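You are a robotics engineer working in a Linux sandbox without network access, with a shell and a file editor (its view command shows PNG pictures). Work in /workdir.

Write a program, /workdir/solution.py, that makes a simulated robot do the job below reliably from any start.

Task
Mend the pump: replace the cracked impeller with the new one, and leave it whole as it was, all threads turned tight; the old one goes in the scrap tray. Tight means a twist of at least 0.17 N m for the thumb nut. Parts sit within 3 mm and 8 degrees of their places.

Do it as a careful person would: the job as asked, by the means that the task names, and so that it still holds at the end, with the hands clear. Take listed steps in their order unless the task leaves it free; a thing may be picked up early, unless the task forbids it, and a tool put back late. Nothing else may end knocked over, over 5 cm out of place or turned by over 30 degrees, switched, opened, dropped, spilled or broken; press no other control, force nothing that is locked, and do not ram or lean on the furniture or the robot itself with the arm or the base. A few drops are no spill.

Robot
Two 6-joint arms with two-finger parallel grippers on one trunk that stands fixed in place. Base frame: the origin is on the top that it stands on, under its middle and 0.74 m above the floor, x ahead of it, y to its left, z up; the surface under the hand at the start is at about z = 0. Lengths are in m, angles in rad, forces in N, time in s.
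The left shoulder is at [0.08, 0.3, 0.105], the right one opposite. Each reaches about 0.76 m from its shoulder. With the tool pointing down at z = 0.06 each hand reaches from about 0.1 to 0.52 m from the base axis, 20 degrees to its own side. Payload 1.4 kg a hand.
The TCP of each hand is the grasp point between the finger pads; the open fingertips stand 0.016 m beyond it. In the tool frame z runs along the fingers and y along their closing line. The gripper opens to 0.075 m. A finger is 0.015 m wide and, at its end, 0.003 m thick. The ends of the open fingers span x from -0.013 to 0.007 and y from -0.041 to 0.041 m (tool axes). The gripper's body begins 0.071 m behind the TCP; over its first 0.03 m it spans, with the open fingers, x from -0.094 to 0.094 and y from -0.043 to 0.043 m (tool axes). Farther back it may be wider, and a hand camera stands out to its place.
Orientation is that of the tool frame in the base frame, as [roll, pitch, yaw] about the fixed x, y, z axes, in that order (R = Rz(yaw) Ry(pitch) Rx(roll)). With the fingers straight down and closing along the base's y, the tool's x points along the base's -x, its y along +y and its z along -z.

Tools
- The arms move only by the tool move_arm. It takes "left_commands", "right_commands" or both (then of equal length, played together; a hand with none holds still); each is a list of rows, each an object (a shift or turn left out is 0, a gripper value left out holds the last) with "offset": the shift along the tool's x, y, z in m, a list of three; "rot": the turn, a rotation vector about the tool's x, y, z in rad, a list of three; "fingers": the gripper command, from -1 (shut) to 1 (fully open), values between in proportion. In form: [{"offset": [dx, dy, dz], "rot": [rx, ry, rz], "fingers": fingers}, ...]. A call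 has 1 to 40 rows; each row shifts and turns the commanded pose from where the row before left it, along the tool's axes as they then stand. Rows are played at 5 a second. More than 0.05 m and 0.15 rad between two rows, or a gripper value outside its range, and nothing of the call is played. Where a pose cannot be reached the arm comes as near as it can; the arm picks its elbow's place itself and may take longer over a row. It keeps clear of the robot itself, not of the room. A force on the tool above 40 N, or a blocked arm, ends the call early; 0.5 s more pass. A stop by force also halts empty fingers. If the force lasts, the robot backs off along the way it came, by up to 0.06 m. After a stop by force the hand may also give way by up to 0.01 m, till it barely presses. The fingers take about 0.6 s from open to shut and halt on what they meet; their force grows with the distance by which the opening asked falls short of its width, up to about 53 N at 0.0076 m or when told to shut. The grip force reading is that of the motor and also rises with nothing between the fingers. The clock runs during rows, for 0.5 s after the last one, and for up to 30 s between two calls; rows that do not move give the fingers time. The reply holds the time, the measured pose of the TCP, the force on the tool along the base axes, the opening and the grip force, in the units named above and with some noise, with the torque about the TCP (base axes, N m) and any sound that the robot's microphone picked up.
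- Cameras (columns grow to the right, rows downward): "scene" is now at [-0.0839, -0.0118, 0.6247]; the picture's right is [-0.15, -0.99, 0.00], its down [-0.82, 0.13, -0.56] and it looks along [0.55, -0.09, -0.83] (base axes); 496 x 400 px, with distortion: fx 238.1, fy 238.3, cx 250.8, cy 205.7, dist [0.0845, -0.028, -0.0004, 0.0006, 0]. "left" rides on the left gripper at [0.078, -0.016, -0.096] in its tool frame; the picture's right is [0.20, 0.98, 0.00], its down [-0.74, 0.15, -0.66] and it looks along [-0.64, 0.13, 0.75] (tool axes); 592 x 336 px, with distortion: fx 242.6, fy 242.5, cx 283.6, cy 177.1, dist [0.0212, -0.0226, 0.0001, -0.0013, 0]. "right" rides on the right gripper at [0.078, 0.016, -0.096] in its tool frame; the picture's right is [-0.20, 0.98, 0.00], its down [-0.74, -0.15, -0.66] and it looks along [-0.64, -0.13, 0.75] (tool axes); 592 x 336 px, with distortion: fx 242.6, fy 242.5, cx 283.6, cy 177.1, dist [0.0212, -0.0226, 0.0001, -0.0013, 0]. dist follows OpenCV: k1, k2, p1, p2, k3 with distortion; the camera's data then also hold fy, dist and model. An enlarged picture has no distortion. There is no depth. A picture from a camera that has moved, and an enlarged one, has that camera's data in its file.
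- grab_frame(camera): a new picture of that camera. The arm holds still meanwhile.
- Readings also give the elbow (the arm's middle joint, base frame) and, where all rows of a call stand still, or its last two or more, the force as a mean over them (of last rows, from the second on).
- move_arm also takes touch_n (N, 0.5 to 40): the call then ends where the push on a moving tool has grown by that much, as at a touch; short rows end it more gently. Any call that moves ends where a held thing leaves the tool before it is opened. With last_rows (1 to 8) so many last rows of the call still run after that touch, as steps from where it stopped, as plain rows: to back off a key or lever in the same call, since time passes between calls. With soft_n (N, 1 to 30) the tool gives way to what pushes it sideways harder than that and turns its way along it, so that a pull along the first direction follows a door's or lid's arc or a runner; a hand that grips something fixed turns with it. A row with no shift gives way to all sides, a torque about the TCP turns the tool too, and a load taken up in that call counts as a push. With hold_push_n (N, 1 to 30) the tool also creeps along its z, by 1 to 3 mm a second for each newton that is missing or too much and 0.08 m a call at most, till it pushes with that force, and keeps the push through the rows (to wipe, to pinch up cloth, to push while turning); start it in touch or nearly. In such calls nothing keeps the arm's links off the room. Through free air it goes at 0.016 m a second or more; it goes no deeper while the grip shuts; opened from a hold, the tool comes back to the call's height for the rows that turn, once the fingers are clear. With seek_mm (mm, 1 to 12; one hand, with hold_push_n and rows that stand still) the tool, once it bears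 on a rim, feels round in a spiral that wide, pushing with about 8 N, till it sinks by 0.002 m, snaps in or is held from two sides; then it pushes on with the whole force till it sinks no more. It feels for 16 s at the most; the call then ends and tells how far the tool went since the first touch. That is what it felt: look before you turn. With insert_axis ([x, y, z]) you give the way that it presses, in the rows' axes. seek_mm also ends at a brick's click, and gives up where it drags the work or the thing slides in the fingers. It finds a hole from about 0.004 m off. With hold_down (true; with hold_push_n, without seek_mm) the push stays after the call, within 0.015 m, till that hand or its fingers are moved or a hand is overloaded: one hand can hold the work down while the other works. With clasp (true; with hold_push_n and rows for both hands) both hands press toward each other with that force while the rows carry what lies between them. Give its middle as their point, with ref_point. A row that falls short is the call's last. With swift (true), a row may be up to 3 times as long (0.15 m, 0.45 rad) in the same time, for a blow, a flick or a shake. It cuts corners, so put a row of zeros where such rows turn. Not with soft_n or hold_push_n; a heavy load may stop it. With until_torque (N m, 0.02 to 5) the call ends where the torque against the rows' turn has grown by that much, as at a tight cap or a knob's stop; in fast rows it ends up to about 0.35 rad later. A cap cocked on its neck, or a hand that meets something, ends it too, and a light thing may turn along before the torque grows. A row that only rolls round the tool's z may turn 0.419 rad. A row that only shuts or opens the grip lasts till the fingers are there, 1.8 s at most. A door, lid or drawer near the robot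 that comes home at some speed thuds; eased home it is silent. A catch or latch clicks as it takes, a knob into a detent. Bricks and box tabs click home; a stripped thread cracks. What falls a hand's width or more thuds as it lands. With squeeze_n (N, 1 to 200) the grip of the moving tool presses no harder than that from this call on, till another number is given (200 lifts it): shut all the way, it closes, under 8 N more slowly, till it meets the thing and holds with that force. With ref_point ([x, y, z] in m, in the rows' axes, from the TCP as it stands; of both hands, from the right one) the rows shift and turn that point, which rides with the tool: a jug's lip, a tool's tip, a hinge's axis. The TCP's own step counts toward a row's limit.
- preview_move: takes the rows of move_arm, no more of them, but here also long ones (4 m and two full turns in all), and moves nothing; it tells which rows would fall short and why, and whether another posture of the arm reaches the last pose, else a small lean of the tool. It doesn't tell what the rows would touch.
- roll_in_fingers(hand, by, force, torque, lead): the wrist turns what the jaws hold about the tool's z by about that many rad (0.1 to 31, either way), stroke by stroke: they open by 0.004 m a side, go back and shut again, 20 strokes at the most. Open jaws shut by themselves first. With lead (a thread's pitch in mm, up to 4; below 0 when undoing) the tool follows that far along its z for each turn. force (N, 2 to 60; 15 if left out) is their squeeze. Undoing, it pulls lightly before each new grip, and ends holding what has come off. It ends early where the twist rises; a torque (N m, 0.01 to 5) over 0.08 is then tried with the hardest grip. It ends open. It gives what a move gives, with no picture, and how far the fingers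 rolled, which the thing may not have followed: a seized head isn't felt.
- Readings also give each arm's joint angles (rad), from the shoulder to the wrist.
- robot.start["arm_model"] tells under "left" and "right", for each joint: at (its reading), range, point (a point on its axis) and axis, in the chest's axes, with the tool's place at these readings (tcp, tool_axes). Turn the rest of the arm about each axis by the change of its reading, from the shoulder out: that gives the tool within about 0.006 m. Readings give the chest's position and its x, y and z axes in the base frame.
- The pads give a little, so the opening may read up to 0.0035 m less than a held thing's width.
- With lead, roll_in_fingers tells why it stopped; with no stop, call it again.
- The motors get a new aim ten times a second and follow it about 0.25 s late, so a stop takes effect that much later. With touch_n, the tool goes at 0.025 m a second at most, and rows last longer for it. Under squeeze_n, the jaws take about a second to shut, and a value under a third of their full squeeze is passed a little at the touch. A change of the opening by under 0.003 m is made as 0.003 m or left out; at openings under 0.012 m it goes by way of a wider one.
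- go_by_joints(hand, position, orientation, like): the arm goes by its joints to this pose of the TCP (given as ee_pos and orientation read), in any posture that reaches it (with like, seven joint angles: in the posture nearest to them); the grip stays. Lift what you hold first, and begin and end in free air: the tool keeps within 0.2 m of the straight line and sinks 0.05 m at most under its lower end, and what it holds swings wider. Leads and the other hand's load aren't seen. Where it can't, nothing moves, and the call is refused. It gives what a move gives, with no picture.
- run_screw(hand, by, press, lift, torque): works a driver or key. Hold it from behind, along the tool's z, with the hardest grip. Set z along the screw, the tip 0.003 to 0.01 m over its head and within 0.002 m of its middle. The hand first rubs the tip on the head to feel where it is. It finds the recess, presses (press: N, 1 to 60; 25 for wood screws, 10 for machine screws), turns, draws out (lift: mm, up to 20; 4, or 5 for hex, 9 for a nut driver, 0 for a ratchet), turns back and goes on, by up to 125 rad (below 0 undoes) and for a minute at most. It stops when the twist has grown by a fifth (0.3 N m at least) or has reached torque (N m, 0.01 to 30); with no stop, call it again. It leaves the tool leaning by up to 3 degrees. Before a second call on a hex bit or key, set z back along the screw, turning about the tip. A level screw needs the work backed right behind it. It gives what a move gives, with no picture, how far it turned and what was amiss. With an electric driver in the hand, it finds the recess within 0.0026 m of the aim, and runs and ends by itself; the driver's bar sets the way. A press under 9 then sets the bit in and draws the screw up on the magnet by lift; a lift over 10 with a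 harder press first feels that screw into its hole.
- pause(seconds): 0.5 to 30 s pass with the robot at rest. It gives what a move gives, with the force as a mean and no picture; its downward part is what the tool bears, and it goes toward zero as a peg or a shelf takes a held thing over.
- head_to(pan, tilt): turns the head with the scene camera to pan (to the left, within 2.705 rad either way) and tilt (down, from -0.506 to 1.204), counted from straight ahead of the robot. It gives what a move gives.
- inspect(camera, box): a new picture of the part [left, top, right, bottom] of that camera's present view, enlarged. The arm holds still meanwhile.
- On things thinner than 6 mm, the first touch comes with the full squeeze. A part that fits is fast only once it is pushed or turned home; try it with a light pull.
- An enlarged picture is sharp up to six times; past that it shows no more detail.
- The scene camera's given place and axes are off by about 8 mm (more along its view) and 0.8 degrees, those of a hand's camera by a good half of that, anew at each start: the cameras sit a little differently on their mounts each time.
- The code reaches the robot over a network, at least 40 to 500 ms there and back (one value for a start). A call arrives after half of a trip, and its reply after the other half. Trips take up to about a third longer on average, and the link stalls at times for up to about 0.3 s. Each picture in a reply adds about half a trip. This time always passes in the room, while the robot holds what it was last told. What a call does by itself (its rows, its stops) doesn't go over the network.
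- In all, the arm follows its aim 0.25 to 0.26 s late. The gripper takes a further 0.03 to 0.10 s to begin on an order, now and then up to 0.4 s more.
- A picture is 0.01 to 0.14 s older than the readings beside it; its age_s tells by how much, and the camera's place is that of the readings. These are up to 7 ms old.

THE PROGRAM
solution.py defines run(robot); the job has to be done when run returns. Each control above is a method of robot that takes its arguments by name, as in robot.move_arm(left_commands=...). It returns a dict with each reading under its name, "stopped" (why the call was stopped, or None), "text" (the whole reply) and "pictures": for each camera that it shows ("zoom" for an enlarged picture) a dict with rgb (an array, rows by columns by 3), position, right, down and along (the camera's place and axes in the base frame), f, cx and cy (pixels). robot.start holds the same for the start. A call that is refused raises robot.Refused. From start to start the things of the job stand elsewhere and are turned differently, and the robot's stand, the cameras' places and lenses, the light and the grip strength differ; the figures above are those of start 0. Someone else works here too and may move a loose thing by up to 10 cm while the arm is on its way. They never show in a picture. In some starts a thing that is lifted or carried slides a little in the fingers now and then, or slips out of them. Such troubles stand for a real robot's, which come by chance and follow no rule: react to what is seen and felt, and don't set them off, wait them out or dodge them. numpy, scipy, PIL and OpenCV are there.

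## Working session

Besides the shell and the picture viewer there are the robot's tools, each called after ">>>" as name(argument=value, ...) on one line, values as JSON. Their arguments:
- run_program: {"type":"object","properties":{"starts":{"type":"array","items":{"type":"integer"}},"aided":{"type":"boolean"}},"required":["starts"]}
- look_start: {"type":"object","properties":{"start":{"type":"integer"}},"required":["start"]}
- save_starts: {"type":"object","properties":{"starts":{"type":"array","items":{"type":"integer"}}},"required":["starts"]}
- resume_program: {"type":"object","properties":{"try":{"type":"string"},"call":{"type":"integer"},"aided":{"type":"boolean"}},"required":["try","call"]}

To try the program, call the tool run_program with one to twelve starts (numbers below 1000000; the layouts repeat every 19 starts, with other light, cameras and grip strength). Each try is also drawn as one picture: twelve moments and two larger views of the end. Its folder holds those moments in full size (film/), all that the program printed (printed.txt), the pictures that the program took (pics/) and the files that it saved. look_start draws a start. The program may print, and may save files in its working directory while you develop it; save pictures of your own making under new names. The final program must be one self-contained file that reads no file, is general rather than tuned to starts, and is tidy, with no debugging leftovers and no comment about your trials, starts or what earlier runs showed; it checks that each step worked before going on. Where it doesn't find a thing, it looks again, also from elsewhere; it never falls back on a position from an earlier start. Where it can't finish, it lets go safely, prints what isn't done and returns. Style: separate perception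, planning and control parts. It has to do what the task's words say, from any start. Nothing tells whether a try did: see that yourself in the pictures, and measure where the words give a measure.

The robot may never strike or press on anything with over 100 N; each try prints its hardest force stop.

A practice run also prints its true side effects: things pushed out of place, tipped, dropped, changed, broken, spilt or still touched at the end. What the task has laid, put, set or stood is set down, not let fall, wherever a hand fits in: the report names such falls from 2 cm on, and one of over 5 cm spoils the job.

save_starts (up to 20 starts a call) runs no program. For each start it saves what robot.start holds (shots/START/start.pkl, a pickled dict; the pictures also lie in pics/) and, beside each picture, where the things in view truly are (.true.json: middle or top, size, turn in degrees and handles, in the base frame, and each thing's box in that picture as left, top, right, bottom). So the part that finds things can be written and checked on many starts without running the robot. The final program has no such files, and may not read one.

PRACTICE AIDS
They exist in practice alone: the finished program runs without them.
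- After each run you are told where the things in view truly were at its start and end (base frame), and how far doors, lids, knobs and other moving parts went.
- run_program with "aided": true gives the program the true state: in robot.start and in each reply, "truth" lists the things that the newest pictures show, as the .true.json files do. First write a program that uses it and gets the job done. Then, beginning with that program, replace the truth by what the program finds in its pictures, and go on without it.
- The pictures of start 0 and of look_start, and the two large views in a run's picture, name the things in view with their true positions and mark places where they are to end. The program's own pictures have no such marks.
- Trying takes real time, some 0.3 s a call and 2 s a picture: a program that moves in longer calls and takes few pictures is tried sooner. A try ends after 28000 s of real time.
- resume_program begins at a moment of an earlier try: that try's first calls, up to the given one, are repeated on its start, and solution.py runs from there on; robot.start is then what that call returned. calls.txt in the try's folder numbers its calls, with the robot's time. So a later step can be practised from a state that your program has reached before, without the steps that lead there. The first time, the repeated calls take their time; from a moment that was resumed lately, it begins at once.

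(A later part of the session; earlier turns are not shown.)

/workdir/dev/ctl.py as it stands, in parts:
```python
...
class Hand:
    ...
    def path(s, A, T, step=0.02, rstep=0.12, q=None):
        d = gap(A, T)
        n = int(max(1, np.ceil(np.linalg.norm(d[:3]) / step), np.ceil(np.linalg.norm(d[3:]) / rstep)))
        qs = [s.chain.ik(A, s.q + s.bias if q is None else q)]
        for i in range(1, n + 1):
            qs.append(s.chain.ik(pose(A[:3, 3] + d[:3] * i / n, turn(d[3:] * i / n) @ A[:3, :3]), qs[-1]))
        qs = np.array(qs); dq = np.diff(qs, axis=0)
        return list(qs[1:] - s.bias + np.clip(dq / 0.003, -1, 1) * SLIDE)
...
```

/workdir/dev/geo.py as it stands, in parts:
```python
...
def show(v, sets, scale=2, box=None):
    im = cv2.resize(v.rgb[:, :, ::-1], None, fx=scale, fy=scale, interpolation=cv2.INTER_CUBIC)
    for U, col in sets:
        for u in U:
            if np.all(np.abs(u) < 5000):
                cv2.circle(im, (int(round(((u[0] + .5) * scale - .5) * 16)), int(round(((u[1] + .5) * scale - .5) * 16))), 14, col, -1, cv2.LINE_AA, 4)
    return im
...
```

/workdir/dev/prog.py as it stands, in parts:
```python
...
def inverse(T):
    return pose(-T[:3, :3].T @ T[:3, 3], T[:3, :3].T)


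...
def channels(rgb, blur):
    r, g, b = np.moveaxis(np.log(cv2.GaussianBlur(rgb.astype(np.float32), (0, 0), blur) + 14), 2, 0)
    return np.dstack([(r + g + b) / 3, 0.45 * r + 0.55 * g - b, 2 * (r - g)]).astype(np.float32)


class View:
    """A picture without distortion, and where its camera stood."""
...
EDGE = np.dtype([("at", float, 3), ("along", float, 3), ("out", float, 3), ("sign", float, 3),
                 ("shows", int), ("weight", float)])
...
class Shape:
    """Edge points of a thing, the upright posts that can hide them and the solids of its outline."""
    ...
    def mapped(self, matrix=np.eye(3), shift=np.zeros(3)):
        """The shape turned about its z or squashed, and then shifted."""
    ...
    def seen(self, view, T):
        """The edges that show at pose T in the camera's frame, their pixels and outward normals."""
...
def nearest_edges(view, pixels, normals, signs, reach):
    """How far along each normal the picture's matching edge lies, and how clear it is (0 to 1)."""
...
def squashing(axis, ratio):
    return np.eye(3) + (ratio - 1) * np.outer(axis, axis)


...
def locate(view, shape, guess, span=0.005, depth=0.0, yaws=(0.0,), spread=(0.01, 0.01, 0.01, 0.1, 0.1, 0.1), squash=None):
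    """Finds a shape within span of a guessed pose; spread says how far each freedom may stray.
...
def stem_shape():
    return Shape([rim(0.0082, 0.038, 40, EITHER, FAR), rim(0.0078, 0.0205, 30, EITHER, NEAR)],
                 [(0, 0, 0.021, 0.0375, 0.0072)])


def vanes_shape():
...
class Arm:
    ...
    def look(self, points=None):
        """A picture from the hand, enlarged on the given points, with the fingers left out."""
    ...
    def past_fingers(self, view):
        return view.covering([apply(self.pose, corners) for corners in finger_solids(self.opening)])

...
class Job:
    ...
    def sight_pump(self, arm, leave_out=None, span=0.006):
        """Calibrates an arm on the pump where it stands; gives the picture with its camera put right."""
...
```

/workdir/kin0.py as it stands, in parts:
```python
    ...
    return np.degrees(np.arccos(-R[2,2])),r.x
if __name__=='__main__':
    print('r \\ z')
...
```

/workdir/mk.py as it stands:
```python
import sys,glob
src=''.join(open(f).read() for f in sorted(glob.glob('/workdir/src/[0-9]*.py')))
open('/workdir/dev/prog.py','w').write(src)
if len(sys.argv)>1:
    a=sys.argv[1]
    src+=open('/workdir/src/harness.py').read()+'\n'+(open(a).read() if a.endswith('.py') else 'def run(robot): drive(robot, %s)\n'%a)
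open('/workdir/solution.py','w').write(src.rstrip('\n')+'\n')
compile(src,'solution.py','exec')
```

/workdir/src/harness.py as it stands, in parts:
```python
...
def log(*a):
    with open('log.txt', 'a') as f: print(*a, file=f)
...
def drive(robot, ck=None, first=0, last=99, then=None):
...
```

```bash
cd /workdir && sed -n 346,600p runs/016_start0/log.txt | cut -c1-200 | grep -v " settle<\|corrected"| sed 's/<put_in<[a-z_]*//; s/<put_in//'
```

```text
   fit 45 sight_pump<mate 0.82 204 at [329.6 -47.7 0.3] by [-0.4 0.3 0.3] [0.1 0.1 -0.1] 0.0s
   fit 46 regard_grip<mate 0.87 111 at [330.2 -47.5 75.8] by [-0.5 0.7 1.5] [0.0 -0.1 -0.1] 0.0s
   fit 47 sight_pump<mate 0.83 202 at [330.0 -48.0 -0.0] by [-0.0 -0.0 -0.0] [-0.0 0.0 -0.0] 0.0s
   fit 48 regard_grip<mate 0.89 108 at [330.1 -47.3 76.1] by [-0.1 0.2 0.3] [-0.1 -0.1 -0.0] 0.0s
   fit 49 sight_pump<mate 0.82 201 at [329.9 -47.9 -0.3] by [-0.1 0.1 -0.3] [0.0 0.1 -0.0] 0.0s
   fit 50 regard_grip<mate 0.89 108 at [331.2 -47.5 75.5] by [0.2 -0.5 -1.0] [-0.1 0.3 -0.1] 0.0s
318 511 r dip<mate [328.9 -47.1 109.2] [-0.3 -1.9] roll -1.51 lag [ -1  19  11 -14   1  -1] f [-1.5, -2.2, 1.3] mz 0.02 w 0.0144 part [328.7 -48.2 71.4]
319 512 r move<mate [328.0 -47.5 110.1] [-0.2 -1.9] roll -1.52 lag [  0  -9 -18   9   3   1] f [-2.0, -2.4, -5.8] mz 0.0 w 0.0147 part [327.8 -48.5 72.2]
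   fit 51 sight_pump<mate 0.81 202 at [328.8 -48.7 0.2] by [-1.2 -0.7 0.2] [-0.1 0.1 0.0] 0.0s
   fit 52 regard_grip<mate 0.80 110 at [330.1 -48.3 70.0] by [0.5 -0.9 -1.7] [-0.2 0.4 -0.2] 0.0s
321 514 r move<mate [329.2 -46.7 110.1] [0.9 -1.3] roll -1.52 lag [  2 -27  10  -7   1   0] f [3.0, 1.1, -0.5] mz 0.03 w 0.0147 part [330.2 -48.1 70.6]
   fit 53 sight_pump<mate 0.83 203 at [330.7 -47.5 0.3] by [0.7 0.5 0.3] [0.1 -0.2 0.0] 0.0s
   fit 54 regard_grip<mate 0.81 111 at [330.4 -48.1 69.9] by [0.0 -0.2 -0.2] [-0.1 0.2 -0.0] 0.0s
333 527 r move<mate [328.8 -47.0 109.8] [1.1 -1.0] roll -1.52 lag [  4 -24   4  -2   3   5] f [3.2, 2.4, -0.2] mz 0.01 w 0.0147 part [330.0 -48.4 70.0]
   fit 55 sight_pump<mate 0.82 203 at [330.6 -47.6 -0.1] by [0.6 0.4 -0.1] [0.1 0.0 -0.1] 0.0s
   fit 56 regard_grip<mate 0.80 111 at [330.4 -47.4 70.6] by [-0.2 0.4 0.6] [0.0 -0.1 0.2] 0.0s
345 541 r move<mate [328.4 -47.1 109.9] [1.1 -1.1] roll -1.53 lag [  2 -21   2  -3   1   0] f [3.4, 1.6, -0.5] mz 0.02 w 0.0147 part [329.5 -48.3 70.8]
   fit 57 sight_pump<mate 0.82 202 at [330.1 -48.2 0.0] by [0.1 -0.2 0.0] [-0.1 -0.1 0.1] 0.0s
   fit 58 regard_grip<mate 0.81 110 at [330.4 -48.3 69.9] by [0.3 -0.5 -0.9] [-0.2 0.1 -0.0] 0.0s
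357 555 r move<mate [328.1 -47.1 110.1] [1.1 -1.0] roll -1.52 lag [  2 -24   4  -5   0 -11] f [2.3, 2.6, -1.1] mz -0.03 w 0.0147 part [329.5 -48.8 70.0]
   fit 59 sight_pump<mate 0.83 203 at [330.0 -47.7 -0.1] by [-0.0 0.3 -0.1] [0.1 0.1 -0.1] 0.0s
   fit 60 regard_grip<mate 0.84 111 at [329.9 -48.9 73.9] by [0.2 -0.5 -0.9] [0.1 -0.2 0.0] 0.0s
376 578 r dip<mate [327.9 -46.9 109.6] [0.8 -1.4] roll -1.52 lag [ 0 18  2 -6 -4  0] f [-2.1, -1.0, 0.6] mz 0.05 w 0.0147 part [329.3 -49.4 68.6]
377 579 r slide [328.4 -47.5 110.0] [1.0 -1.1] roll -1.52 lag [ -5 -10  25 -27 -14 -10] f [1.2, 1.6, 3.3] mz 0.01 w 0.0147 part [329.9 -49.7 69.0]
378 580 r slide [328.5 -48.2 109.3] [1.2 -0.9] roll -1.52 lag [  1  20  22 -17  -3  -4] f [-0.7, -0.5, 5.3] mz -0.02 w 0.0147 part [330.2 -50.2 68.4]
379 582 r slide [327.9 -47.2 107.6] [1.3 -1.2] roll -1.52 lag [ -2  39  33 -19   4   3] f [0.5, -0.5, 8.0] mz -0.02 w 0.0147 part [329.6 -49.5 66.7]
380 583 r slide [328.8 -47.9 107.0] [1.2 -1.3] roll -1.52 lag [ -5  33  41 -27   3   0] f [-0.3, -0.6, 7.6] mz 0.03 w 0.0147 part [330.5 -50.2 66.1]
381 584 r slide [328.4 -47.8 104.5] [1.2 -1.3] roll -1.52 lag [ -3  41  40 -21  12  -4] f [1.1, -0.2, 11.5] mz 0.07 w 0.0147 part [330.1 -50.2 63.6]
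382 585 r slide [329.1 -48.8 103.8] [1.2 -1.2] roll -1.52 lag [ -1  47  44 -25  14  -4] f [-0.2, -0.9, 10.9] mz 0.0 w 0.0147 part [330.8 -51.0 62.9]
383 586 r slide [328.3 -48.1 101.2] [1.2 -1.3] roll -1.52 lag [  1  64  48 -21  25   1] f [-1.0, -1.7, 13.7] mz 0.0 w 0.0147 part [330.0 -50.5 60.3]
384 588 r slide [329.0 -48.7 100.6] [1.2 -1.3] roll -1.52 lag [  0  60  57 -30  25   3] f [1.2, -1.2, 14.3] mz 0.02 w 0.0147 part [330.7 -51.0 59.7]
385 589 r slide [329.1 -48.8 95.3] [1.1 -1.3] roll -1.52 lag [  3  69  51 -16  35   4] f [0.5, 0.1, 14.0] mz -0.01 w 0.0147 part [330.7 -51.1 54.3]
386 590 r slide [328.2 -48.1 95.1] [1.1 -1.3] roll -1.52 lag [  1  58  58 -29  30   5] f [-1.2, -1.3, 13.2] mz 0.05 w 0.0147 part [329.8 -50.5 54.1]
387 591 r slide [328.9 -49.2 89.8] [0.9 -1.5] roll -1.52 lag [  0  70  52 -16  40   5] f [0.5, -0.1, 14.3] mz -0.02 w 0.0147 part [330.4 -51.6 48.8]
388 592 r relax<slide [328.6 -48.2 91.2] [0.7 -1.3] roll -1.52 lag [ 0 -3  9 -8  5  0] f [-3.9, -2.1, -2.0] mz 0.01 w 0.0147 part [329.9 -50.5 50.3]
389 593 r slide [328.0 -47.1 91.6] [0.8 -1.0] roll -1.52 lag [  1 -11  26 -29 -11   3] f [1.5, 1.1, 3.0] mz 0.0 w 0.0147 part [329.4 -49.3 50.6]
390 594 r slide [328.0 -47.3 91.2] [1.0 -1.0] roll -1.52 lag [ -2  11  29 -26  -2   0] f [1.3, 0.6, 6.1] mz 0.03 w 0.0147 part [329.6 -49.5 50.2]
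391 595 r relax<slide [327.9 -47.4 91.6] [1.0 -1.0] roll -1.52 lag [ 0  0  1 -1  0  2] f [-0.9, 0.2, -1.0] mz 0.0 w 0.0147 part [329.5 -49.6 50.6]
392 597 r let_go [327.9 -47.4 91.6] [1.0 -1.0] roll -1.52 lag [0 0 0 0 0 0] f [0.7, 0.4, -1.2] mz 0.01 w 0.0357
393 598 r move [327.3 -48.6 116.1] [0.7 -1.3] roll -1.52 lag [ 6 -3 -7 -1  6  6] f [-0.8, -1.5, -1.3] mz 0.01 w 0.0357
CHECKPOINT 6 call 393
=== STEP 7 put the cover on
394 602 r travel<pick_up [400.0 -206.1 65.1] [-0.1 0.1] roll -0.00 lag [ -9  10   7 -12  -5 -10] f [-1.2, 0.3, 0.5] mz -0.01 w 0.0456
   fit 61 pick_up 0.71 182 at [401.6 -211.9 0.6] by [-0.2 -4.2 0.9] [-0.3 0.2 3.4] 1.7s
396 605 r travel<pick_up [402.1 -210.5 52.3] [0.2 -0.2] roll -0.00 lag [ -9  12  16 -13   3  -6] f [0.7, 0.0, 2.0] mz 0.0 w 0.0456
   fit 62 pick_up 0.69 182 at [402.0 -212.4 -0.1] by [0.4 -0.5 -0.6] [-0.2 0.2 -0.0] 0.1s
398 607 r move<come_down_on<pick_up [402.0 -211.8 46.1] [-0.0 0.0] roll 0.00 lag [-6 11 10 -9 -5 -7] f [-0.2, 1.1, 1.5] mz -0.03 w 0.0456
399 608 r move<come_down_on<pick_up [402.4 -212.0 25.2] [-0.1 -0.0] roll 0.00 lag [ -2   9  15 -13   0   1] f [-0.3, -0.9, 1.1] mz 0.01 w 0.0456
400 610 r shut<close_on<pick_up [402.2 -211.7 25.4] [-0.1 -0.0] roll 0.00 lag [-1  1  0  0  0 -1] f [-1.9, 0.2, -0.1] mz 0.0 w 0.0249
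401 611 r move<pick_up [401.9 -211.0 35.4] [-0.4 -0.2] roll 0.00 lag [ -2 -20 -12  13  -1  -1] f [1.9, 0.1, -3.6] mz 0.02 w 0.0249 part [401.4 -211.2 10.0]
402 615 r travel<mate [329.3 -46.1 119.1] [-1.1 0.2] roll 1.08 lag [ -2  -9   1   3  -1 -10] f [2.0, 2.6, -1.1] mz -0.01 w 0.0249 part [328.8 -46.4 93.7]
   fit 63 sight_pump<mate 0.30 22 at [333.0 -48.0 2.4] by [3.0 -0.0 2.4] [-0.1 -0.0 -0.3] 0.0s
   fit 64 sight_pump<mate 0.66 31 at [332.7 -53.4 2.0] by [2.7 -5.4 2.0] [-0.6 0.2 0.0] 0.1s
   fit 65 regard_grip<mate 0.73 151 at [326.3 -43.0 90.8] by [-0.1 1.0 -0.9] [-0.0 -0.1 -0.8] 0.0s
405 616 r move<mate [327.7 -43.9 117.1] [-1.0 1.7] roll 1.09 lag [-10 -17  17  -7  13  -8] f [0.5, 3.6, 2.1] mz -0.05 w 0.0249 part [327.2 -42.6 90.8]
   fit 66 sight_pump<mate 0.39 20 at [329.9 -48.0 0.3] by [-0.1 -0.0 0.3] [0.2 0.0 -0.2] 0.0s
   fit 67 sight_pump<mate 0.67 38 at [329.9 -46.4 1.4] by [-0.1 1.6 1.4] [1.8 1.0 0.1] 0.1s
   fit 68 regard_grip<mate 0.73 149 at [327.8 -47.1 86.8] by [0.0 -0.1 0.0] [0.0 0.1 -0.7] 0.0s
418 630 r move<mate [328.6 -46.9 109.1] [-1.3 0.1] roll 1.10 lag [ -8 -34   8  -5   0 -11] f [2.3, 4.0, -1.4] mz -0.03 w 0.0249 part [328.0 -46.3 82.9]
   fit 69 sight_pump<mate 0.26 21 at [330.1 -48.0 -2.3] by [0.1 -0.0 -2.3] [0.1 -0.1 0.2] 0.0s
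   fit 70 sight_pump<mate 0.54 34 at [329.7 -48.5 -0.3] by [-0.3 -0.5 -0.3] [-0.5 1.0 -0.0] 0.1s
   fit 71 regard_grip<mate 0.74 154 at [327.0 -47.0 84.0] by [0.1 -0.1 -0.1] [0.1 0.1 -2.0] 0.0s
431 644 r move<mate [327.5 -47.1 110.0] [-1.3 0.3] roll 1.13 lag [ -8 -26 -13   7   4 -12] f [0.0, 0.2, -3.8] mz 0.0 w 0.0249 part [327.0 -46.4 83.7]
   fit 72 sight_pump<mate 0.40 19 at [331.0 -48.0 -1.2] by [1.0 -0.0 -1.2] [-0.6 -0.1 -0.3] 0.0s
   fit 73 sight_pump<mate 0.62 39 at [331.0 -48.9 -0.6] by [1.0 -0.9 -0.6] [0.0 0.5 -0.2] 0.1s
   fit 74 regard_grip<mate 0.72 154 at [326.1 -47.7 85.2] by [0.0 0.0 -0.0] [-0.0 -0.1 -0.1] 0.0s
444 658 r move<mate [326.4 -47.3 112.7] [-1.4 0.7] roll 1.13 lag [ -8  -5 -13   4   8  -6] f [-3.5, -1.5, -3.7] mz 0.0 w 0.0249 part [325.8 -46.5 86.4]
   fit 75 sight_pump<mate 0.28 25 at [330.4 -48.8 -0.7] by [0.4 -0.8 -0.7] [-0.6 0.3 -0.0] 0.0s
   fit 76 sight_pump<mate 0.59 37 at [330.3 -47.4 -0.0] by [0.3 0.6 -0.0] [-0.1 0.3 -0.0] 0.1s
   fit 77 regard_grip<mate 0.70 152 at [325.8 -47.5 86.5] by [-0.0 -0.0 -0.0] [0.1 0.1 1.4] 0.0s
457 672 r move<mate [325.5 -47.4 110.6] [-1.7 0.3] roll 1.10 lag [ -8  -8 -11   0  10   4] f [-3.3, -2.5, -4.6] mz 0.07 w 0.0249 part [324.8 -46.8 84.3]
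468 686 r dip<mate [323.5 -45.6 100.8] [-2.4 -0.6] roll 1.09 lag [ 0 -4 -6  1  6  2] f [-1.4, -1.7, -3.6] mz 0.03 w 0.0249 part [322.5 -45.4 74.5]
469 687 r relax<slide [323.4 -44.9 100.1] [-2.5 -0.6] roll 1.09 lag [-1 -2  1  1  1 -1] f [1.6, 1.6, 0.1] mz 0.04 w 0.0249 part [322.3 -44.7 73.8]
470 688 r slide [325.8 -46.7 99.0] [-1.2 0.5] roll 1.10 lag [-11  -9  18 -23  20 -12] f [0.5, 3.6, 2.1] mz -0.02 w 0.0249 part [325.3 -46.0 72.6]
471 690 r slide [325.4 -46.5 98.3] [-1.1 0.6] roll 1.09 lag [-11  19  24 -28  10 -15] f [-0.8, 1.9, 6.7] mz -0.07 w 0.0249 part [325.0 -45.7 71.9]
472 691 r relax<slide [323.8 -45.9 98.8] [-1.3 0.6] roll 1.09 lag [-3  1  1 -4  2 -1] f [-0.9, -1.5, -2.2] mz 0.02 w 0.0249 part [323.3 -45.1 72.5]
473 692 r let_go [323.4 -45.6 98.9] [-1.3 0.6] roll 1.09 lag [-1  0  0  0  0  1] f [-0.6, -0.4, -1.6] mz -0.02 w 0.0459
474 693 r move [321.3 -46.1 119.8] [-1.4 0.6] roll 1.09 lag [ -7  -8 -19   8  -5  -8] f [-1.7, -0.8, -1.5] mz -0.02 w 0.0459
CHECKPOINT 7 call 474
=== STEP 8 screw on thumb nut 1
475 696 r travel<pick_up<screw_on [208.3 -46.1 67.6] [0.1 0.1] roll 0.38 lag [ 7 17  6 -8  5  9] f [-0.1, 0.1, 0.3] mz 0.0 w 0.0429
   fit 78 pick_up<screw_on<<module> 0.94 64 at [200.5 -48.7 -3.9] by [-7.6 -3.7 -5.3] [-0.1 -0.2 -0.0] 0.1s
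477 698 r travel<pick_up<screw_on [200.8 -48.7 36.5] [-0.1 -0.1] roll 0.19 lag [ -1   7  12 -10   0   5] f [-0.1, -0.8, 2.3] mz 0.04 w 0.0429
   fit 79 pick_up<screw_on<<module> 0.86 64 at [198.6 -48.3 -4.8] by [-1.9 0.4 -0.8] [0.1 -0.7 0.0] 0.1s
479 700 r move<come_down_on<pick_up [198.6 -49.3 30.7] [-0.0 0.0] roll 0.18 lag [ 8 12  3 -2  1  6] f [-0.3, 0.2, 0.8] mz 0.04 w 0.0429
480 701 r move<come_down_on<pick_up [198.7 -48.3 19.3] [-0.2 -0.4] roll 0.18 lag [  6   2  15 -12   1  -2] f [0.5, -0.6, 0.8] mz 0.04 w 0.0429
481 703 r shut<close_on<pick_up [198.8 -48.9 19.0] [-0.5 -0.4] roll 0.18 lag [ 3 -1  0 -1  3  1] f [-0.2, -0.9, -0.5] mz 0.02 w 0.0219
482 704 r move<pick_up<screw_on [198.4 -49.4 31.8] [-0.5 -0.8] roll 0.18 lag [ -2 -16  -8   6  -2   0] f [0.5, -0.4, -1.5] mz 0.02 w 0.0219 part [198.4 -49.0 8.1]
483 708 r travel<mate<screw_on [368.1 -48.4 122.9] [1.2 1.4] roll -1.32 lag [ -9   9   1  -5 -12  -3] f [-1.1, 0.3, -0.2] mz 0.0 w 0.0219 part [369.2 -48.3 99.2]
   fit 80 sight_pump<mate<screw_on 0.68 209 at [330.5 -45.3 -6.5] by [0.5 2.7 -6.5] [-1.4 -1.7 -0.0] 0.0s
   fit 81 regard_grip<mate<screw_on 1.00 37 at [372.7 -53.2 105.6] by [0.4 -0.5 1.0] [0.2 -0.1 -0.0] 0.0s
485 710 r move<mate<screw_on [369.7 -45.8 114.2] [0.1 0.5] roll -1.32 lag [ 1 -5 14 -9 -8  4] f [2.1, 0.2, 0.8] mz 0.02 w 0.0219 part [370.6 -46.4 91.5]
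   fit 82 sight_pump<mate<screw_on 0.70 188 at [328.8 -46.6 -0.0] by [-1.2 1.4 -0.0] [-0.1 -0.3 0.6] 0.0s
   fit 83 regard_grip<mate<screw_on 1.00 44 at [373.5 -48.7 90.9] by [0.0 0.0 -0.0] [0.1 -0.1 0.0] 0.0s
   fit 84 sight_pump<mate<screw_on 0.70 198 at [329.7 -48.4 0.1] by [-0.3 -0.4 0.1] [-0.0 0.1 -0.0] 0.0s
   fit 85 regard_grip<mate<screw_on 1.00 44 at [371.8 -46.9 92.4] by [0.0 -0.0 -0.1] [0.1 0.1 0.0] 0.0s
   fit 86 sight_pump<mate<screw_on 0.71 198 at [329.9 -48.2 -0.4] by [-0.1 -0.2 -0.4] [0.0 0.1 -0.1] 0.0s
   fit 87 regard_grip<mate<screw_on 1.00 44 at [371.8 -46.9 91.1] by [0.1 -0.0 -0.1] [-0.0 -0.1 0.0] 0.0s
```

```bash
cd /workdir && sed -n 600,740p runs/016_start0/log.txt | cut -c1-200 | grep -v " settle<\|corrected\|swing_back"| sed 's/<screw_on<<module>//; s/<screw_on//'; ls runs/016_start0 runs/016_start0/film; ls runs/016_start0/pics | tail -5
```

```text
   fit 88 sight_pump<mate 0.71 197 at [330.3 -47.6 0.2] by [0.3 0.4 0.2] [0.0 -0.1 -0.0] 0.0s
   fit 89 regard_grip<mate 1.00 44 at [371.3 -47.4 90.5] by [-0.0 0.0 0.1] [-0.1 -0.0 0.0] 0.0s
515 743 r dip<mate [369.4 -47.4 104.5] [-2.5 -0.9] roll -1.32 lag [-1 13 -2 -5 -1  0] f [0.4, -0.4, 0.2] mz -0.01 w 0.0219 part [369.5 -48.5 81.7]
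516 744 r slide [369.1 -47.7 102.5] [-0.7 0.2] roll -1.31 lag [ 0 -8  6 -8  4  2] f [3.8, 0.9, 2.4] mz 0.02 w 0.0219 part [369.9 -48.4 79.6]
517 745 r relax<slide [368.8 -47.7 102.5] [-0.9 0.2] roll -1.31 lag [ 0 -2  2 -3  1  0] f [0.4, -1.4, 0.8] mz 0.02 w 0.0219 part [369.5 -48.5 79.6]
518 746 r wind [371.2 -47.0 103.7] [-0.1 -0.2] roll -2.04 lag [  2 -18  25 -18   5  16] f [4.1, 2.8, 1.2] mz 0.08 w 0.0219 part [371.4 -48.4 80.9]
   fit 90 sight_pump<gauge_nut<regrip 0.67 189 at [329.5 -48.2 0.1] by [-0.5 -0.2 0.1] [-0.1 0.1 0.2] 0.0s
   fit 91 gauge_nut<regrip 0.50 64 at [370.6 -48.3 79.4] by [-0.4 -0.3 -0.1] [0.1 -0.1 -0.0] 0.0s
521 750 r shut<close_on<regrip [369.0 -47.5 104.9] [-0.4 -0.1] roll -1.33 lag [ 1  1  1 -7 -2 -2] f [-0.2, 0.8, -0.1] mz 0.01 w 0.0216
522 750 r wind [371.0 -47.0 106.4] [0.2 0.0] roll -2.04 lag [  2 -11  15  -9   2  12] f [5.6, 2.6, 1.9] mz 0.03 w 0.0216 part [371.5 -49.0 80.9]
   fit 92 sight_pump<gauge_nut<regrip 0.69 189 at [331.1 -48.7 0.1] by [1.1 -0.7 0.1] [0.1 -0.0 -0.3] 0.0s
   fit 93 gauge_nut<regrip 0.59 64 at [370.6 -48.3 79.2] by [-0.4 -0.3 -0.0] [0.1 -0.1 -0.0] 0.0s
525 754 r shut<close_on<regrip [367.8 -46.7 103.0] [-0.3 -0.4] roll -1.32 lag [-2  1 -2 -5 -2  0] f [-2.9, -2.1, 0.4] mz 0.01 w 0.0219
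526 755 r wind [369.9 -45.7 104.2] [-0.1 0.6] roll -2.05 lag [ 3 -7  6 -2  5  8] f [5.3, 1.6, 2.6] mz 0.05 w 0.0219 part [370.5 -48.7 80.5]
   fit 94 sight_pump<gauge_nut<regrip 0.71 188 at [329.7 -47.7 -0.1] by [-0.3 0.3 -0.1] [-0.1 -0.1 0.2] 0.0s
   fit 95 gauge_nut<regrip 0.53 64 at [370.6 -48.3 79.1] by [-0.4 -0.3 -0.0] [0.1 -0.1 -0.0] 0.0s
529 758 r shut<close_on<regrip [369.7 -48.5 104.1] [-0.3 -0.1] roll -1.33 lag [ 0  2 -1 -6  1 -1] f [-0.3, -0.5, -0.3] mz 0.0 w 0.0219
530 760 r wind [370.8 -48.1 105.0] [0.3 -0.4] roll -2.04 lag [  1 -10  12 -10  -5  12] f [2.9, 1.3, 4.2] mz 0.07 w 0.0219 part [371.1 -49.0 79.9]
   fit 96 sight_pump<gauge_nut<regrip 0.70 190 at [330.1 -48.4 -0.0] by [0.1 -0.4 -0.0] [0.1 0.1 -0.1] 0.0s
   fit 97 gauge_nut<regrip 0.57 63 at [370.6 -48.3 79.0] by [-0.4 -0.3 0.1] [0.1 -0.1 -0.0] 0.0s
533 763 r shut<close_on<regrip [368.6 -47.2 103.8] [-0.4 -0.5] roll -1.32 lag [-2  2 -3 -7 -4  1] f [-1.6, -1.6, -0.4] mz -0.07 w 0.0219
534 764 r wind [370.3 -46.8 105.2] [-0.1 0.4] roll -2.05 lag [ 4 -8  9 -7  1  5] f [0.4, 0.1, 0.6] mz -0.02 w 0.0216 part [370.7 -49.0 80.4]
   fit 98 sight_pump<gauge_nut<regrip 0.71 180 at [330.6 -48.7 0.0] by [0.6 -0.7 0.0] [-0.0 -0.0 -0.1] 0.0s
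   fit 99 gauge_nut<regrip 0.54 64 at [370.6 -48.3 78.8] by [-0.4 -0.3 -0.1] [0.1 -0.1 -0.0] 0.0s
537 768 r shut<close_on<regrip [370.4 -48.9 104.2] [-0.4 -0.5] roll -1.30 lag [-2  3 -3 -5 -1  1] f [-3.4, -1.1, 0.6] mz 0.01 w 0.0219
538 769 r wind [370.2 -48.1 105.9] [-0.3 0.0] roll -2.05 lag [  5 -12  16 -17  -4   9] f [5.7, 0.9, 2.4] mz 0.04 w 0.0219 part [370.1 -48.1 80.5]
   fit 100 sight_pump<gauge_nut<regrip 0.71 180 at [329.7 -47.0 -0.0] by [-0.3 1.0 -0.0] [0.1 -0.1 0.1] 0.1s
   fit 101 gauge_nut<regrip 0.57 64 at [370.6 -48.3 78.7] by [-0.4 -0.3 -0.0] [0.1 -0.1 -0.0] 0.0s
541 773 r shut<close_on<regrip [370.8 -49.3 104.4] [-0.7 -0.5] roll -1.32 lag [  0  -1   4 -14  -1   3] f [-3.1, -2.3, 0.1] mz 0.0 w 0.0216
542 774 r wind [370.6 -49.0 105.5] [-0.1 -0.1] roll -2.04 lag [  7 -10  12 -12  -2  15] f [4.3, 1.5, 3.4] mz 0.06 w 0.0216 part [370.4 -48.5 79.8]
   fit 102 sight_pump<gauge_nut<regrip 0.71 179 at [329.4 -47.7 0.2] by [-0.6 0.3 0.2] [-0.1 0.1 0.1] 0.0s
   fit 103 gauge_nut<regrip 0.48 62 at [370.7 -48.3 78.6] by [-0.3 -0.3 0.0] [0.1 -0.1 -0.0] 0.0s
545 777 r shut<close_on<regrip [370.9 -49.4 101.9] [-0.3 -0.4] roll -1.32 lag [ -1  -3   4 -14  -3   2] f [-4.0, -2.8, 0.2] mz -0.03 w 0.0219
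546 778 r wind [370.9 -49.1 103.4] [0.0 -0.3] roll -2.04 lag [  5 -11  16 -15 -10  15] f [3.6, 1.4, 2.5] mz 0.07 w 0.0219 part [370.8 -48.4 80.1]
   fit 104 sight_pump<gauge_nut<regrip 0.71 188 at [329.4 -47.7 -0.2] by [-0.6 0.3 -0.2] [0.0 0.1 0.0] 0.0s
   fit 105 gauge_nut<regrip 0.52 64 at [370.6 -48.3 78.4] by [-0.4 -0.3 -0.0] [0.1 -0.1 0.0] 0.0s
549 782 r shut<close_on<regrip [369.5 -48.6 103.3] [-0.6 -0.3] roll -1.32 lag [ 0  3 -4 -5 -3 -1] f [-2.0, -1.1, 0.2] mz 0.0 w 0.0219
550 783 r wind [371.4 -47.8 104.3] [-0.0 -0.4] roll -2.04 lag [  3 -18  24 -18  -4  14] f [0.8, 0.7, 3.3] mz 0.07 w 0.0216 part [371.6 -48.8 79.5]
   fit 106 sight_pump<gauge_nut<regrip 0.70 188 at [330.8 -48.5 0.2] by [0.8 -0.5 0.2] [0.0 -0.0 -0.1] 0.1s
   fit 107 gauge_nut<regrip 0.45 61 at [370.7 -48.2 78.4] by [-0.3 -0.2 0.1] [0.0 -0.0 -0.0] 0.0s
553 786 r shut<close_on<regrip [368.9 -47.5 102.5] [-0.6 -0.5] roll -1.32 lag [ -1  -4   8 -17  -5   2] f [-1.7, -1.0, 1.1] mz -0.01 w 0.0219
554 787 r wind [370.3 -46.6 103.7] [-0.3 0.0] roll -2.04 lag [  2 -16  21 -16  -1  16] f [-1.8, -0.1, 0.2] mz 0.07 w 0.0219 part [370.6 -48.6 79.6]
   fit 108 sight_pump<gauge_nut<regrip 0.69 189 at [331.0 -49.0 -0.3] by [1.0 -1.0 -0.3] [-0.0 -0.1 -0.2] 0.0s
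   fit 109 gauge_nut<regrip 0.55 64 at [370.6 -48.3 78.2] by [-0.4 -0.3 -0.0] [0.1 -0.1 -0.0] 0.0s
557 791 r shut<close_on<regrip [368.9 -47.7 103.9] [-0.6 -0.4] roll -1.31 lag [ -1   1   1 -10  -1   0] f [-2.5, -2.1, -0.2] mz -0.04 w 0.0219
558 792 r wind [369.4 -46.3 105.0] [0.0 0.1] roll -2.06 lag [ 0 -7  7 -7  0  1] f [3.3, 1.0, 2.3] mz 0.07 w 0.0219 part [369.8 -48.2 79.4]
   fit 110 sight_pump<gauge_nut<regrip 0.71 188 at [329.4 -47.8 -0.0] by [-0.6 0.2 -0.0] [-0.0 0.0 0.1] 0.0s
   fit 111 gauge_nut<regrip 0.59 63 at [370.6 -48.3 78.1] by [-0.4 -0.3 0.0] [0.1 -0.1 -0.0] 0.0s
561 796 r shut<close_on<regrip [370.1 -48.4 104.8] [-0.4 -0.3] roll -1.31 lag [  0   1   2 -12  -1   0] f [-2.0, -1.7, -0.3] mz -0.01 w 0.0216
562 797 r wind [370.6 -47.8 106.1] [-0.3 -0.0] roll -2.03 lag [  5 -17  23 -18   1  24] f [0.8, 1.0, 2.2] mz 0.08 w 0.0213 part [370.6 -48.4 79.5]
   fit 112 sight_pump<gauge_nut<regrip 0.70 184 at [330.3 -47.9 0.2] by [0.3 0.1 0.2] [-0.0 -0.0 0.0] 0.1s
   fit 113 gauge_nut<regrip 0.59 64 at [370.6 -48.3 78.0] by [-0.4 -0.3 -0.0] [0.1 -0.1 0.0] 0.0s
565 800 r shut<close_on<regrip [370.3 -48.8 102.0] [-0.1 -0.0] roll -1.31 lag [-1  3 -4 -4  0  1] f [-3.6, -2.6, 0.0] mz -0.05 w 0.0219
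566 801 r wind [370.3 -48.2 103.2] [-0.4 -0.3] roll -2.04 lag [  4 -19  26 -24   0  21] f [3.9, 1.6, 1.9] mz 0.1 w 0.0219 part [370.2 -48.5 79.2]
   fit 114 sight_pump<gauge_nut<regrip 0.72 180 at [329.8 -48.1 0.1] by [-0.2 -0.1 0.1] [0.1 0.1 -0.1] 0.1s
   fit 115 gauge_nut<regrip 0.57 64 at [370.6 -48.3 77.9] by [-0.4 -0.3 -0.0] [0.1 -0.1 -0.0] 0.0s
569 805 r shut<close_on<regrip [371.0 -48.9 103.4] [-0.3 -0.4] roll -1.31 lag [ -1   1   2 -10  -2   2] f [-1.1, -0.5, 0.1] mz 0.01 w 0.0216
570 806 r wind [370.3 -48.1 104.7] [-0.5 -0.2] roll -2.04 lag [  5 -18  25 -24  -5  16] f [2.1, 1.4, 3.1] mz 0.07 w 0.0216 part [370.0 -47.7 79.2]
   fit 116 sight_pump<gauge_nut<regrip 0.71 179 at [329.5 -46.9 0.0] by [-0.5 1.1 0.0] [-0.0 -0.1 0.2] 0.0s
   fit 117 gauge_nut<regrip 0.62 64 at [370.6 -48.3 77.7] by [-0.4 -0.3 -0.1] [0.1 -0.1 0.0] 0.0s
573 809 r shut<close_on<regrip [371.3 -49.3 103.0] [-0.7 -0.7] roll -1.32 lag [  0  -5  12 -18  -3   0] f [0.7, -0.3, 0.8] mz 0.01 w 0.0219
574 810 r wind [370.9 -49.7 104.4] [-0.2 -0.4] roll -2.05 lag [  6 -12  17 -19  -9   9] f [5.0, 1.8, 1.6] mz 0.03 w 0.0219 part [370.7 -48.9 79.1]
   fit 118 sight_pump<gauge_nut<regrip 0.71 187 at [329.4 -48.0 0.1] by [-0.6 -0.0 0.1] [0.0 0.1 -0.0] 0.0s
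   fit 119 gauge_nut<regrip 0.64 64 at [370.6 -48.3 77.6] by [-0.4 -0.3 0.0] [0.1 -0.1 -0.0] 0.0s
577 814 r shut<close_on<regrip [370.3 -48.4 103.4] [-0.3 -0.2] roll -1.32 lag [ 0  0  3 -7 -1  0] f [-1.1, -1.6, -0.2] mz -0.03 w 0.0219
578 815 r wind [371.2 -48.1 104.6] [-0.1 -0.4] roll -2.04 lag [  3 -18  26 -21  -5  13] f [2.8, 1.1, 3.4] mz 0.04 w 0.0219 part [371.2 -48.6 78.8]
   fit 120 sight_pump<gauge_nut<regrip 0.72 188 at [330.6 -48.5 -0.1] by [0.6 -0.5 -0.1] [0.0 -0.0 -0.1] 0.1s
   fit 121 gauge_nut<regrip 0.52 61 at [370.7 -48.3 77.5] by [-0.3 -0.3 0.0] [0.1 -0.1 -0.0] 0.0s
581 819 r shut<close_on<regrip [369.2 -47.9 101.9] [-0.4 -0.4] roll -1.32 lag [ 0  2 -4 -8 -2  1] f [-2.1, -1.0, 0.2] mz 0.01 w 0.0216
582 820 r wind [370.6 -47.2 103.4] [-0.0 0.2] roll -2.05 lag [  4 -10  12  -9   1  12] f [3.1, 1.4, 2.7] mz 0.03 w 0.0216 part [370.9 -48.6 79.0]
   fit 122 sight_pump<gauge_nut<regrip 0.70 187 at [331.0 -48.7 -0.1] by [1.0 -0.7 -0.1] [-0.1 -0.1 -0.1] 0.1s
   fit 123 gauge_nut<regrip 0.51 64 at [370.7 -48.3 77.4] by [-0.3 -0.3 -0.0] [0.0 -0.1 0.0] 0.0s
585 823 r shut<close_on<regrip [370.4 -49.0 101.9] [-0.4 -0.4] roll -1.31 lag [  1  -2   5 -10  -2   2] f [1.9, 0.7, 1.9] mz -0.03 w 0.0219
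586 824 r wind [369.9 -47.7 102.9] [0.0 0.1] roll -2.05 lag [ 3 -7  7 -7 -3 11] f [-0.7, -1.2, 1.0] mz 0.08 w 0.0219 part [369.9 -47.6 78.4]
   fit 124 sight_pump<gauge_nut<regrip 0.70 180 at [329.3 -47.2 0.0] by [-0.7 0.8 0.0] [0.0 0.0 0.1] 0.0s
   fit 125 gauge_nut<regrip 0.60 64 at [370.6 -48.3 77.3] by [-0.4 -0.3 0.0] [0.1 -0.1 -0.0] 0.0s
589 828 r shut<close_on<regrip [370.4 -49.4 101.9] [-0.2 -0.3] roll -1.31 lag [ 0  2 -2 -6 -1  1] f [-2.8, -1.9, -1.3] mz 0.05 w 0.0216
590 829 r wind [370.7 -48.9 102.9] [-0.4 -0.2] roll -2.04 lag [  7 -17  23 -21  -5  23] f [-1.8, -1.9, 2.9] mz 0.06 w 0.0216 part [370.4 -48.6 78.4]
   fit 126 sight_pump<gauge_nut<regrip 0.71 179 at [329.5 -47.2 -0.2] by [-0.5 0.8 -0.2] [-0.0 0.0 0.1] 0.0s
   fit 127 gauge_nut<regrip 0.60 64 at [370.6 -48.3 77.1] by [-0.4 -0.3 -0.0] [0.1 -0.1 -0.0] 0.0s
593 833 r shut<close_on<regrip [371.2 -50.2 102.1] [-0.4 -0.3] roll -1.32 lag [ 2  2 -1 -8 -1  4] f [-2.2, -2.7, 0.7] mz -0.01 w 0.0219
594 834 r wind [371.3 -49.7 103.3] [-0.1 0.1] roll -2.04 lag [ 11 -10  12 -10  -1  24] f [2.6, 2.2, 2.9] mz 0.07 w 0.0219 part [371.0 -48.3 78.4]
   fit 128 sight_pump<gauge_nut<regrip 0.72 181 at [329.2 -47.9 -0.6] by [-0.8 0.1 -0.6] [-0.0 0.1 0.1] 0.0s
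   fit 129 gauge_nut<regrip 0.56 60 at [370.7 -48.3 77.1] by [-0.3 -0.3 0.0] [0.0 -0.1 -0.0] 0.0s
597 837 r shut<close_on<regrip [371.4 -49.7 102.0] [-0.5 -0.6] roll -1.32 lag [ 2  2 -2 -9 -1  2] f [-0.4, -0.5, 0.3] mz -0.01 w 0.0222
598 838 r wind [371.5 -49.2 103.1] [-0.2 -0.2] roll -2.04 lag [  7 -15  19 -17  -9  13] f [2.4, -0.1, 2.8] mz 0.04 w 0.0219 part [371.2 -48.0 78.2]
   fit 130 sight_pump<gauge_nut<regrip 0.72 182 at [330.0 -48.0 0.7] by [-0.0 -0.0 0.7] [0.1 -0.0 -0.0] 0.0s
   fit 131 gauge_nut<regrip 0.53 63 at [370.6 -48.3 76.9] by [-0.4 -0.3 -0.0] [0.1 -0.1 0.0] 0.0s
601 842 r shut<close_on<regrip [371.5 -49.5 100.2] [-0.4 -0.5] roll -1.32 lag [ 3  2 -2 -5 -1  3] f [-0.9, 0.7, 0.4] mz 0.01 w 0.0216
CHECKPOINT 8 call 601
runs/016_start0:
calls.txt
ck_0.pkl
ck_1.pkl
ck_2.pkl
ck_3.pkl
ck_4.pkl
ck_5.pkl
ck_6.pkl
ck_7.pkl
ck_8.pkl
film
film.png
fits.pkl
log.txt
pics
printed.txt
solution.py

runs/016_start0/film:
00_0s.png
01_35s.png
02_69s.png
03_106s.png
04_151s.png
05_221s.png
06_275s.png
07_381s.png
08_522s.png
09_644s.png
10_754s.png
11_842s.png
646_zoom.png
650_zoom.json
650_zoom.png
655_zoom.json
655_zoom.png
```

```bash
cd /workdir && cat > dev/show.py <<'EOF'
"""python dev/show.py run out idx... : draws the fits of a run"""
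import sys,pickle
sys.path.insert(0,'/workdir/dev')
from prog import *
def load(run):
    return pickle.load(open('/workdir/runs/%s/fits.pkl'%run,'rb'))
def mkview(p):
    v=View.__new__(View); v.__dict__=dict(p['view']); v.rgb=cv2.imdecode(v.rgb,1); v.covered=cv2.imdecode(v.covered,0); v.channels=channels(v.rgb,0.8); return v
def mkshape(p): return Shape([np.frombuffer(p['edges'],EDGE).copy()],p['posts'],p['solids'])
def draw(v,shape,T,label='',S=2,guess=None):
    im=cv2.resize(v.rgb,None,fx=S,fy=S,interpolation=cv2.INTER_CUBIC)
    cs,_=cv2.findContours(cv2.resize(v.covered,None,fx=S,fy=S,interpolation=cv2.INTER_NEAREST),cv2.RETR_LIST,cv2.CHAIN_APPROX_NONE)
    cv2.drawContours(im,cs,-1,(0,128,255),1)
    if shape is not None:
        sh,px,n=shape.seen(v,inverse(v.pose)@T)
        if len(px):
            off,cl=nearest_edges(v,px,n,sh['sign'],2)
            for p,o,c in zip(px,off,cl): cv2.circle(im,tuple(np.round((p+.5)*S-.5).astype(int)),1,(0,255,0) if abs(o)<1 and c>.3 else (255,0,0),-1)
    cv2.putText(im,label,(5,20),0,.6,(255,255,255),2)
    return im
def sheet(ims,out,cols=2):
    h=max(i.shape[0] for i in ims); w=max(i.shape[1] for i in ims); rows=(len(ims)+cols-1)//cols
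    M=np.zeros((rows*h,cols*w,3),np.uint8)
    for k,i in enumerate(ims): M[k//cols*h:k//cols*h+i.shape[0],k%cols*w:k%cols*w+i.shape[1]]=i
    cv2.imwrite(out,M[...,::-1])
if __name__=='__main__':
    P=load(sys.argv[1]); ims=[]; idx=list(map(int,sys.argv[3:]))
    for k in idx:
        p=P[k]; v=mkview(p); sh=mkshape(p)
        if p['k'].get('squash'): sh=sh.mapped(squashing(*p['k']['squash']))
        ims.append(draw(v,sh,p['fit'],'%d %s %.2f'%(k,p['tag'],p['support']),S=1.5 if len(idx)<=4 else 1))
    sheet(ims,sys.argv[2],2 if len(idx)<=6 else 3)
EOF
python dev/show.py 016_start0 /tmp/a.png 63 64 65 76 80 87
```

```text
(no output)
```

View /tmp/a.png

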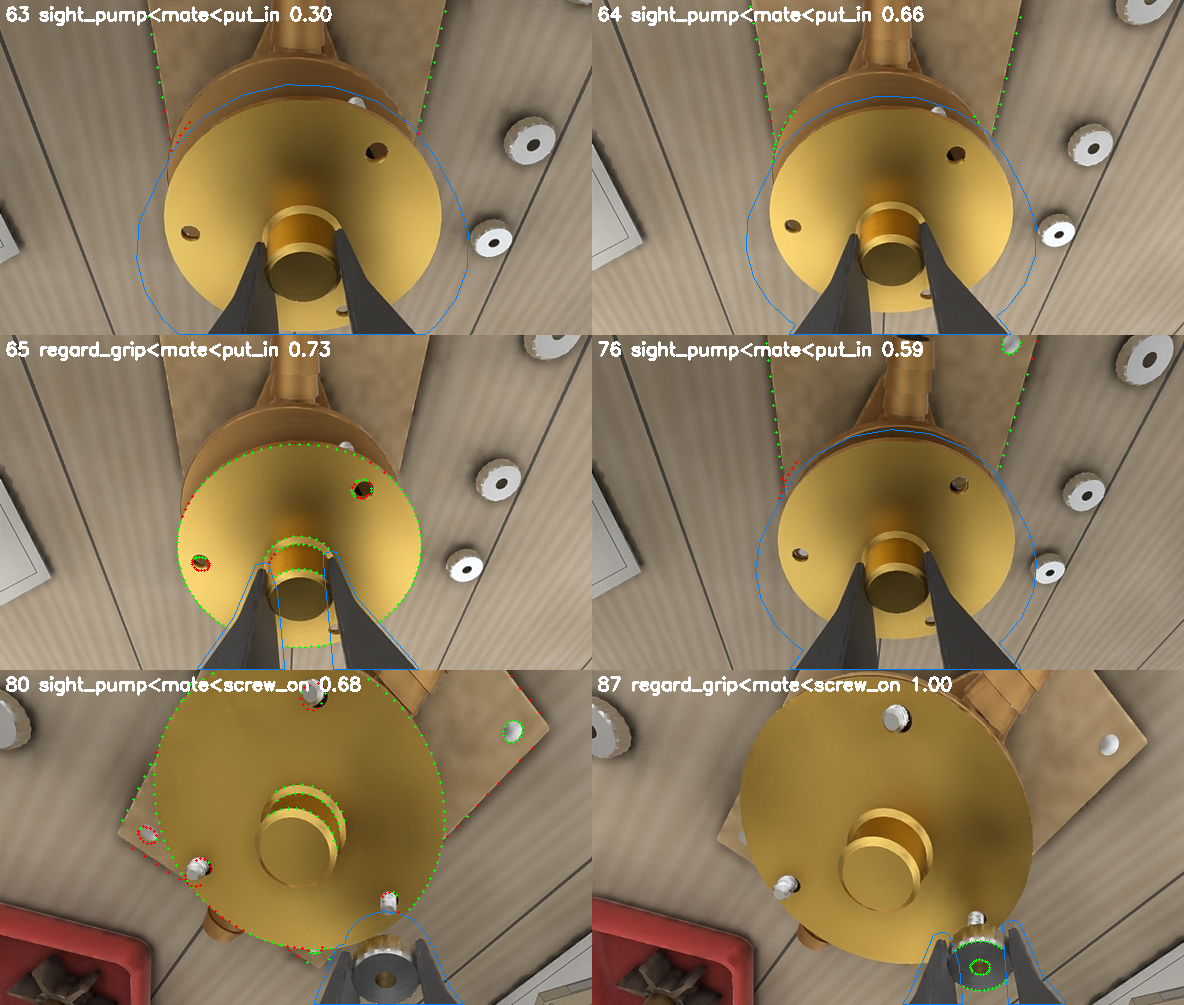

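```bash
cd /workdir && cat > /tmp/e1.py <<'EOF'
def truth(job, tag=''):
    for t in job.robot.truth:
        if 'centre' in t and t['name'] not in ('pump leaflet','scrap tray'): log('TRUTH', tag, {k: v for k, v in t.items() if k != 'box'})
def run(robot):
    def then(job):
        arm = job.worker
        view = job.sight_pump(arm); truth(job)
        locate(arm.past_fingers(view), stem_shape() + vanes_shape(), job.new.pose, 0.003, spread=(.0005, .0005, .004, .003, .003, .1))
        arm.look(); truth(job)
    drive(robot, ck='016_start0/ck_6.pkl', first=99, then=then)
EOF
python mk.py /tmp/e1.py; sed -n 390,395p runs/016_start0/calls.txt | cut -c1-200
```

```text
390 594.5 s move_arm
391 595.3 s move_arm
392 596.6 s move_arm
393 598.0 s move_arm
394 601.9 s move_arm
395 602.0 s inspect
```

>>> resume_program(try="016_start0", call=393, aided=true)

```text
start 0: the program ran to its end; ended at 598 s after 2 calls; force stops 0; side effects: none; picture: runs/017_start0/film.png
truly, at the start (base frame, m): new impeller middle [0.19, 0.096, 0.019], turned 63.0 degrees; pump cover middle [0.33, -0.048, 0.085], turned -90.0 degrees; thumb nut middle [0.371, -0.048, 0.084], turned -90.0 degrees; thumb nut middle [0.309, -0.012, 0.084], turned -90.0 degrees; thumb nut middle [0.31, -0.084, 0.084], turned -90.0 degrees; scrap top [0.282, -0.261, 0.004], turned -67.0 degrees; scrap tray middle [0.282, -0.261, 0.014], turned -67.0 degrees; pump leaflet middle [0.601, -0.173, 0.133], turned -90.0 degrees
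truly, at the end (base frame, m): new impeller middle [0.33, -0.048, 0.073], turned -29.0 degrees; pump cover middle [0.405, -0.207, 0.013], turned -62.0 degrees; thumb nut middle [0.207, -0.049, 0.008], turned 158.0 degrees; thumb nut middle [0.209, -0.121, 0.008], turned 19.0 degrees; thumb nut middle [0.206, 0.014, 0.008], turned 9.0 degrees; cracked impeller middle [0.284, -0.258, 0.023], turned -46.0 degrees; scrap top [0.282, -0.261, 0.004], turned -67.0 degrees; scrap tray middle [0.282, -0.261, 0.014], turned -67.0 degrees; pump leaflet middle [0.601, -0.173, 0.133], turned -90.0 degrees
```

```bash
cd /workdir; cat runs/017_start0/log.txt | cut -c1-250; python dev/show.py 017_start0 /tmp/a.png 0 1; python - <<'EOF'
import sys; sys.path.insert(0,'/workdir/dev')
from show import *
P=load('016_start0')
ims=[]
for k in (37,50,52,60):
    p=P[k]; v=mkview(p); sh=mkshape(p)
    if p['k'].get('squash'): sh=sh.mapped(squashing(*p['k']['squash']))
    ims.append(draw(v,sh,p['fit'],'%d'%k,S=1.3))
P=load('017_start0')
for k in (0,1):
    p=P[k]; v=mkview(p); sh=mkshape(p); ims.append(draw(v,sh,p['fit'],'%d'%k,S=1.3))
sheet(ims,'/tmp/a.png',2)
EOF
```

```text
   fit 0 sight_pump<then<<module> 0.88 292 at [329.6 -48.8 -0.3] by [-0.4 -0.8 -0.3] [-0.2 0.0 -0.0] 0.0s
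   corrected [0.4 0.5 0.3] [0.2 -0.0 0.0] bias [-0.3 0.3 -0.6 -1.3 1.5 -1.6] [-9.8 3.7] [-0.2]
TRUTH  {'name': 'new impeller', 'centre': [0.33, -0.048, 0.073], 'size': [0.055, 0.048, 0.039], 'yaw': -29.0, 'tilt': 2, 'foot_top_z': [0.052, 0.093]}
TRUTH  {'name': 'pump cover', 'centre': [0.405, -0.207, 0.013], 'size': [0.1, 0.1, 0.025], 'yaw': -62.0, 'tilt': 0, 'foot_top_z': [0.0, 0.025]}
TRUTH  {'name': 'thumb nut', 'centre': [0.207, -0.049, 0.008], 'size': [0.023, 0.023, 0.016], 'yaw': 158.0, 'tilt': 0, 'foot_top_z': [0.0, 0.016]}
TRUTH  {'name': 'thumb nut', 'centre': [0.209, -0.121, 0.008], 'size': [0.023, 0.023, 0.016], 'yaw': 19.0, 'tilt': 0, 'foot_top_z': [0.0, 0.016]}
TRUTH  {'name': 'thumb nut', 'centre': [0.206, 0.014, 0.008], 'size': [0.023, 0.023, 0.016], 'yaw': 9.0, 'tilt': 0, 'foot_top_z': [0.0, 0.016]}
TRUTH  {'name': 'cracked impeller', 'centre': [0.284, -0.258, 0.023], 'size': [0.055, 0.048, 0.039], 'yaw': -46.0, 'tilt': 0, 'foot_top_z': [0.004, 0.043]}
   fit 1 then<<module><_run_code 0.59 174 at [330.1 -48.2 52.3] by [0.1 -0.2 1.6] [-0.1 -0.1 -0.2] 0.0s
TRUTH  {'name': 'new impeller', 'centre': [0.33, -0.048, 0.073], 'size': [0.055, 0.048, 0.039], 'yaw': -29.0, 'tilt': 2, 'foot_top_z': [0.052, 0.093]}
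TRUTH  {'name': 'pump cover', 'centre': [0.405, -0.207, 0.013], 'size': [0.1, 0.1, 0.025], 'yaw': -62.0, 'tilt': 0, 'foot_top_z': [0.0, 0.025]}
TRUTH  {'name': 'thumb nut', 'centre': [0.207, -0.049, 0.008], 'size': [0.023, 0.023, 0.016], 'yaw': 158.0, 'tilt': 0, 'foot_top_z': [0.0, 0.016]}
TRUTH  {'name': 'thumb nut', 'centre': [0.209, -0.121, 0.008], 'size': [0.023, 0.023, 0.016], 'yaw': 19.0, 'tilt': 0, 'foot_top_z': [0.0, 0.016]}
TRUTH  {'name': 'thumb nut', 'centre': [0.206, 0.014, 0.008], 'size': [0.023, 0.023, 0.016], 'yaw': 9.0, 'tilt': 0, 'foot_top_z': [0.0, 0.016]}
TRUTH  {'name': 'cracked impeller', 'centre': [0.284, -0.258, 0.023], 'size': [0.055, 0.048, 0.039], 'yaw': -46.0, 'tilt': 0, 'foot_top_z': [0.004, 0.043]}
```

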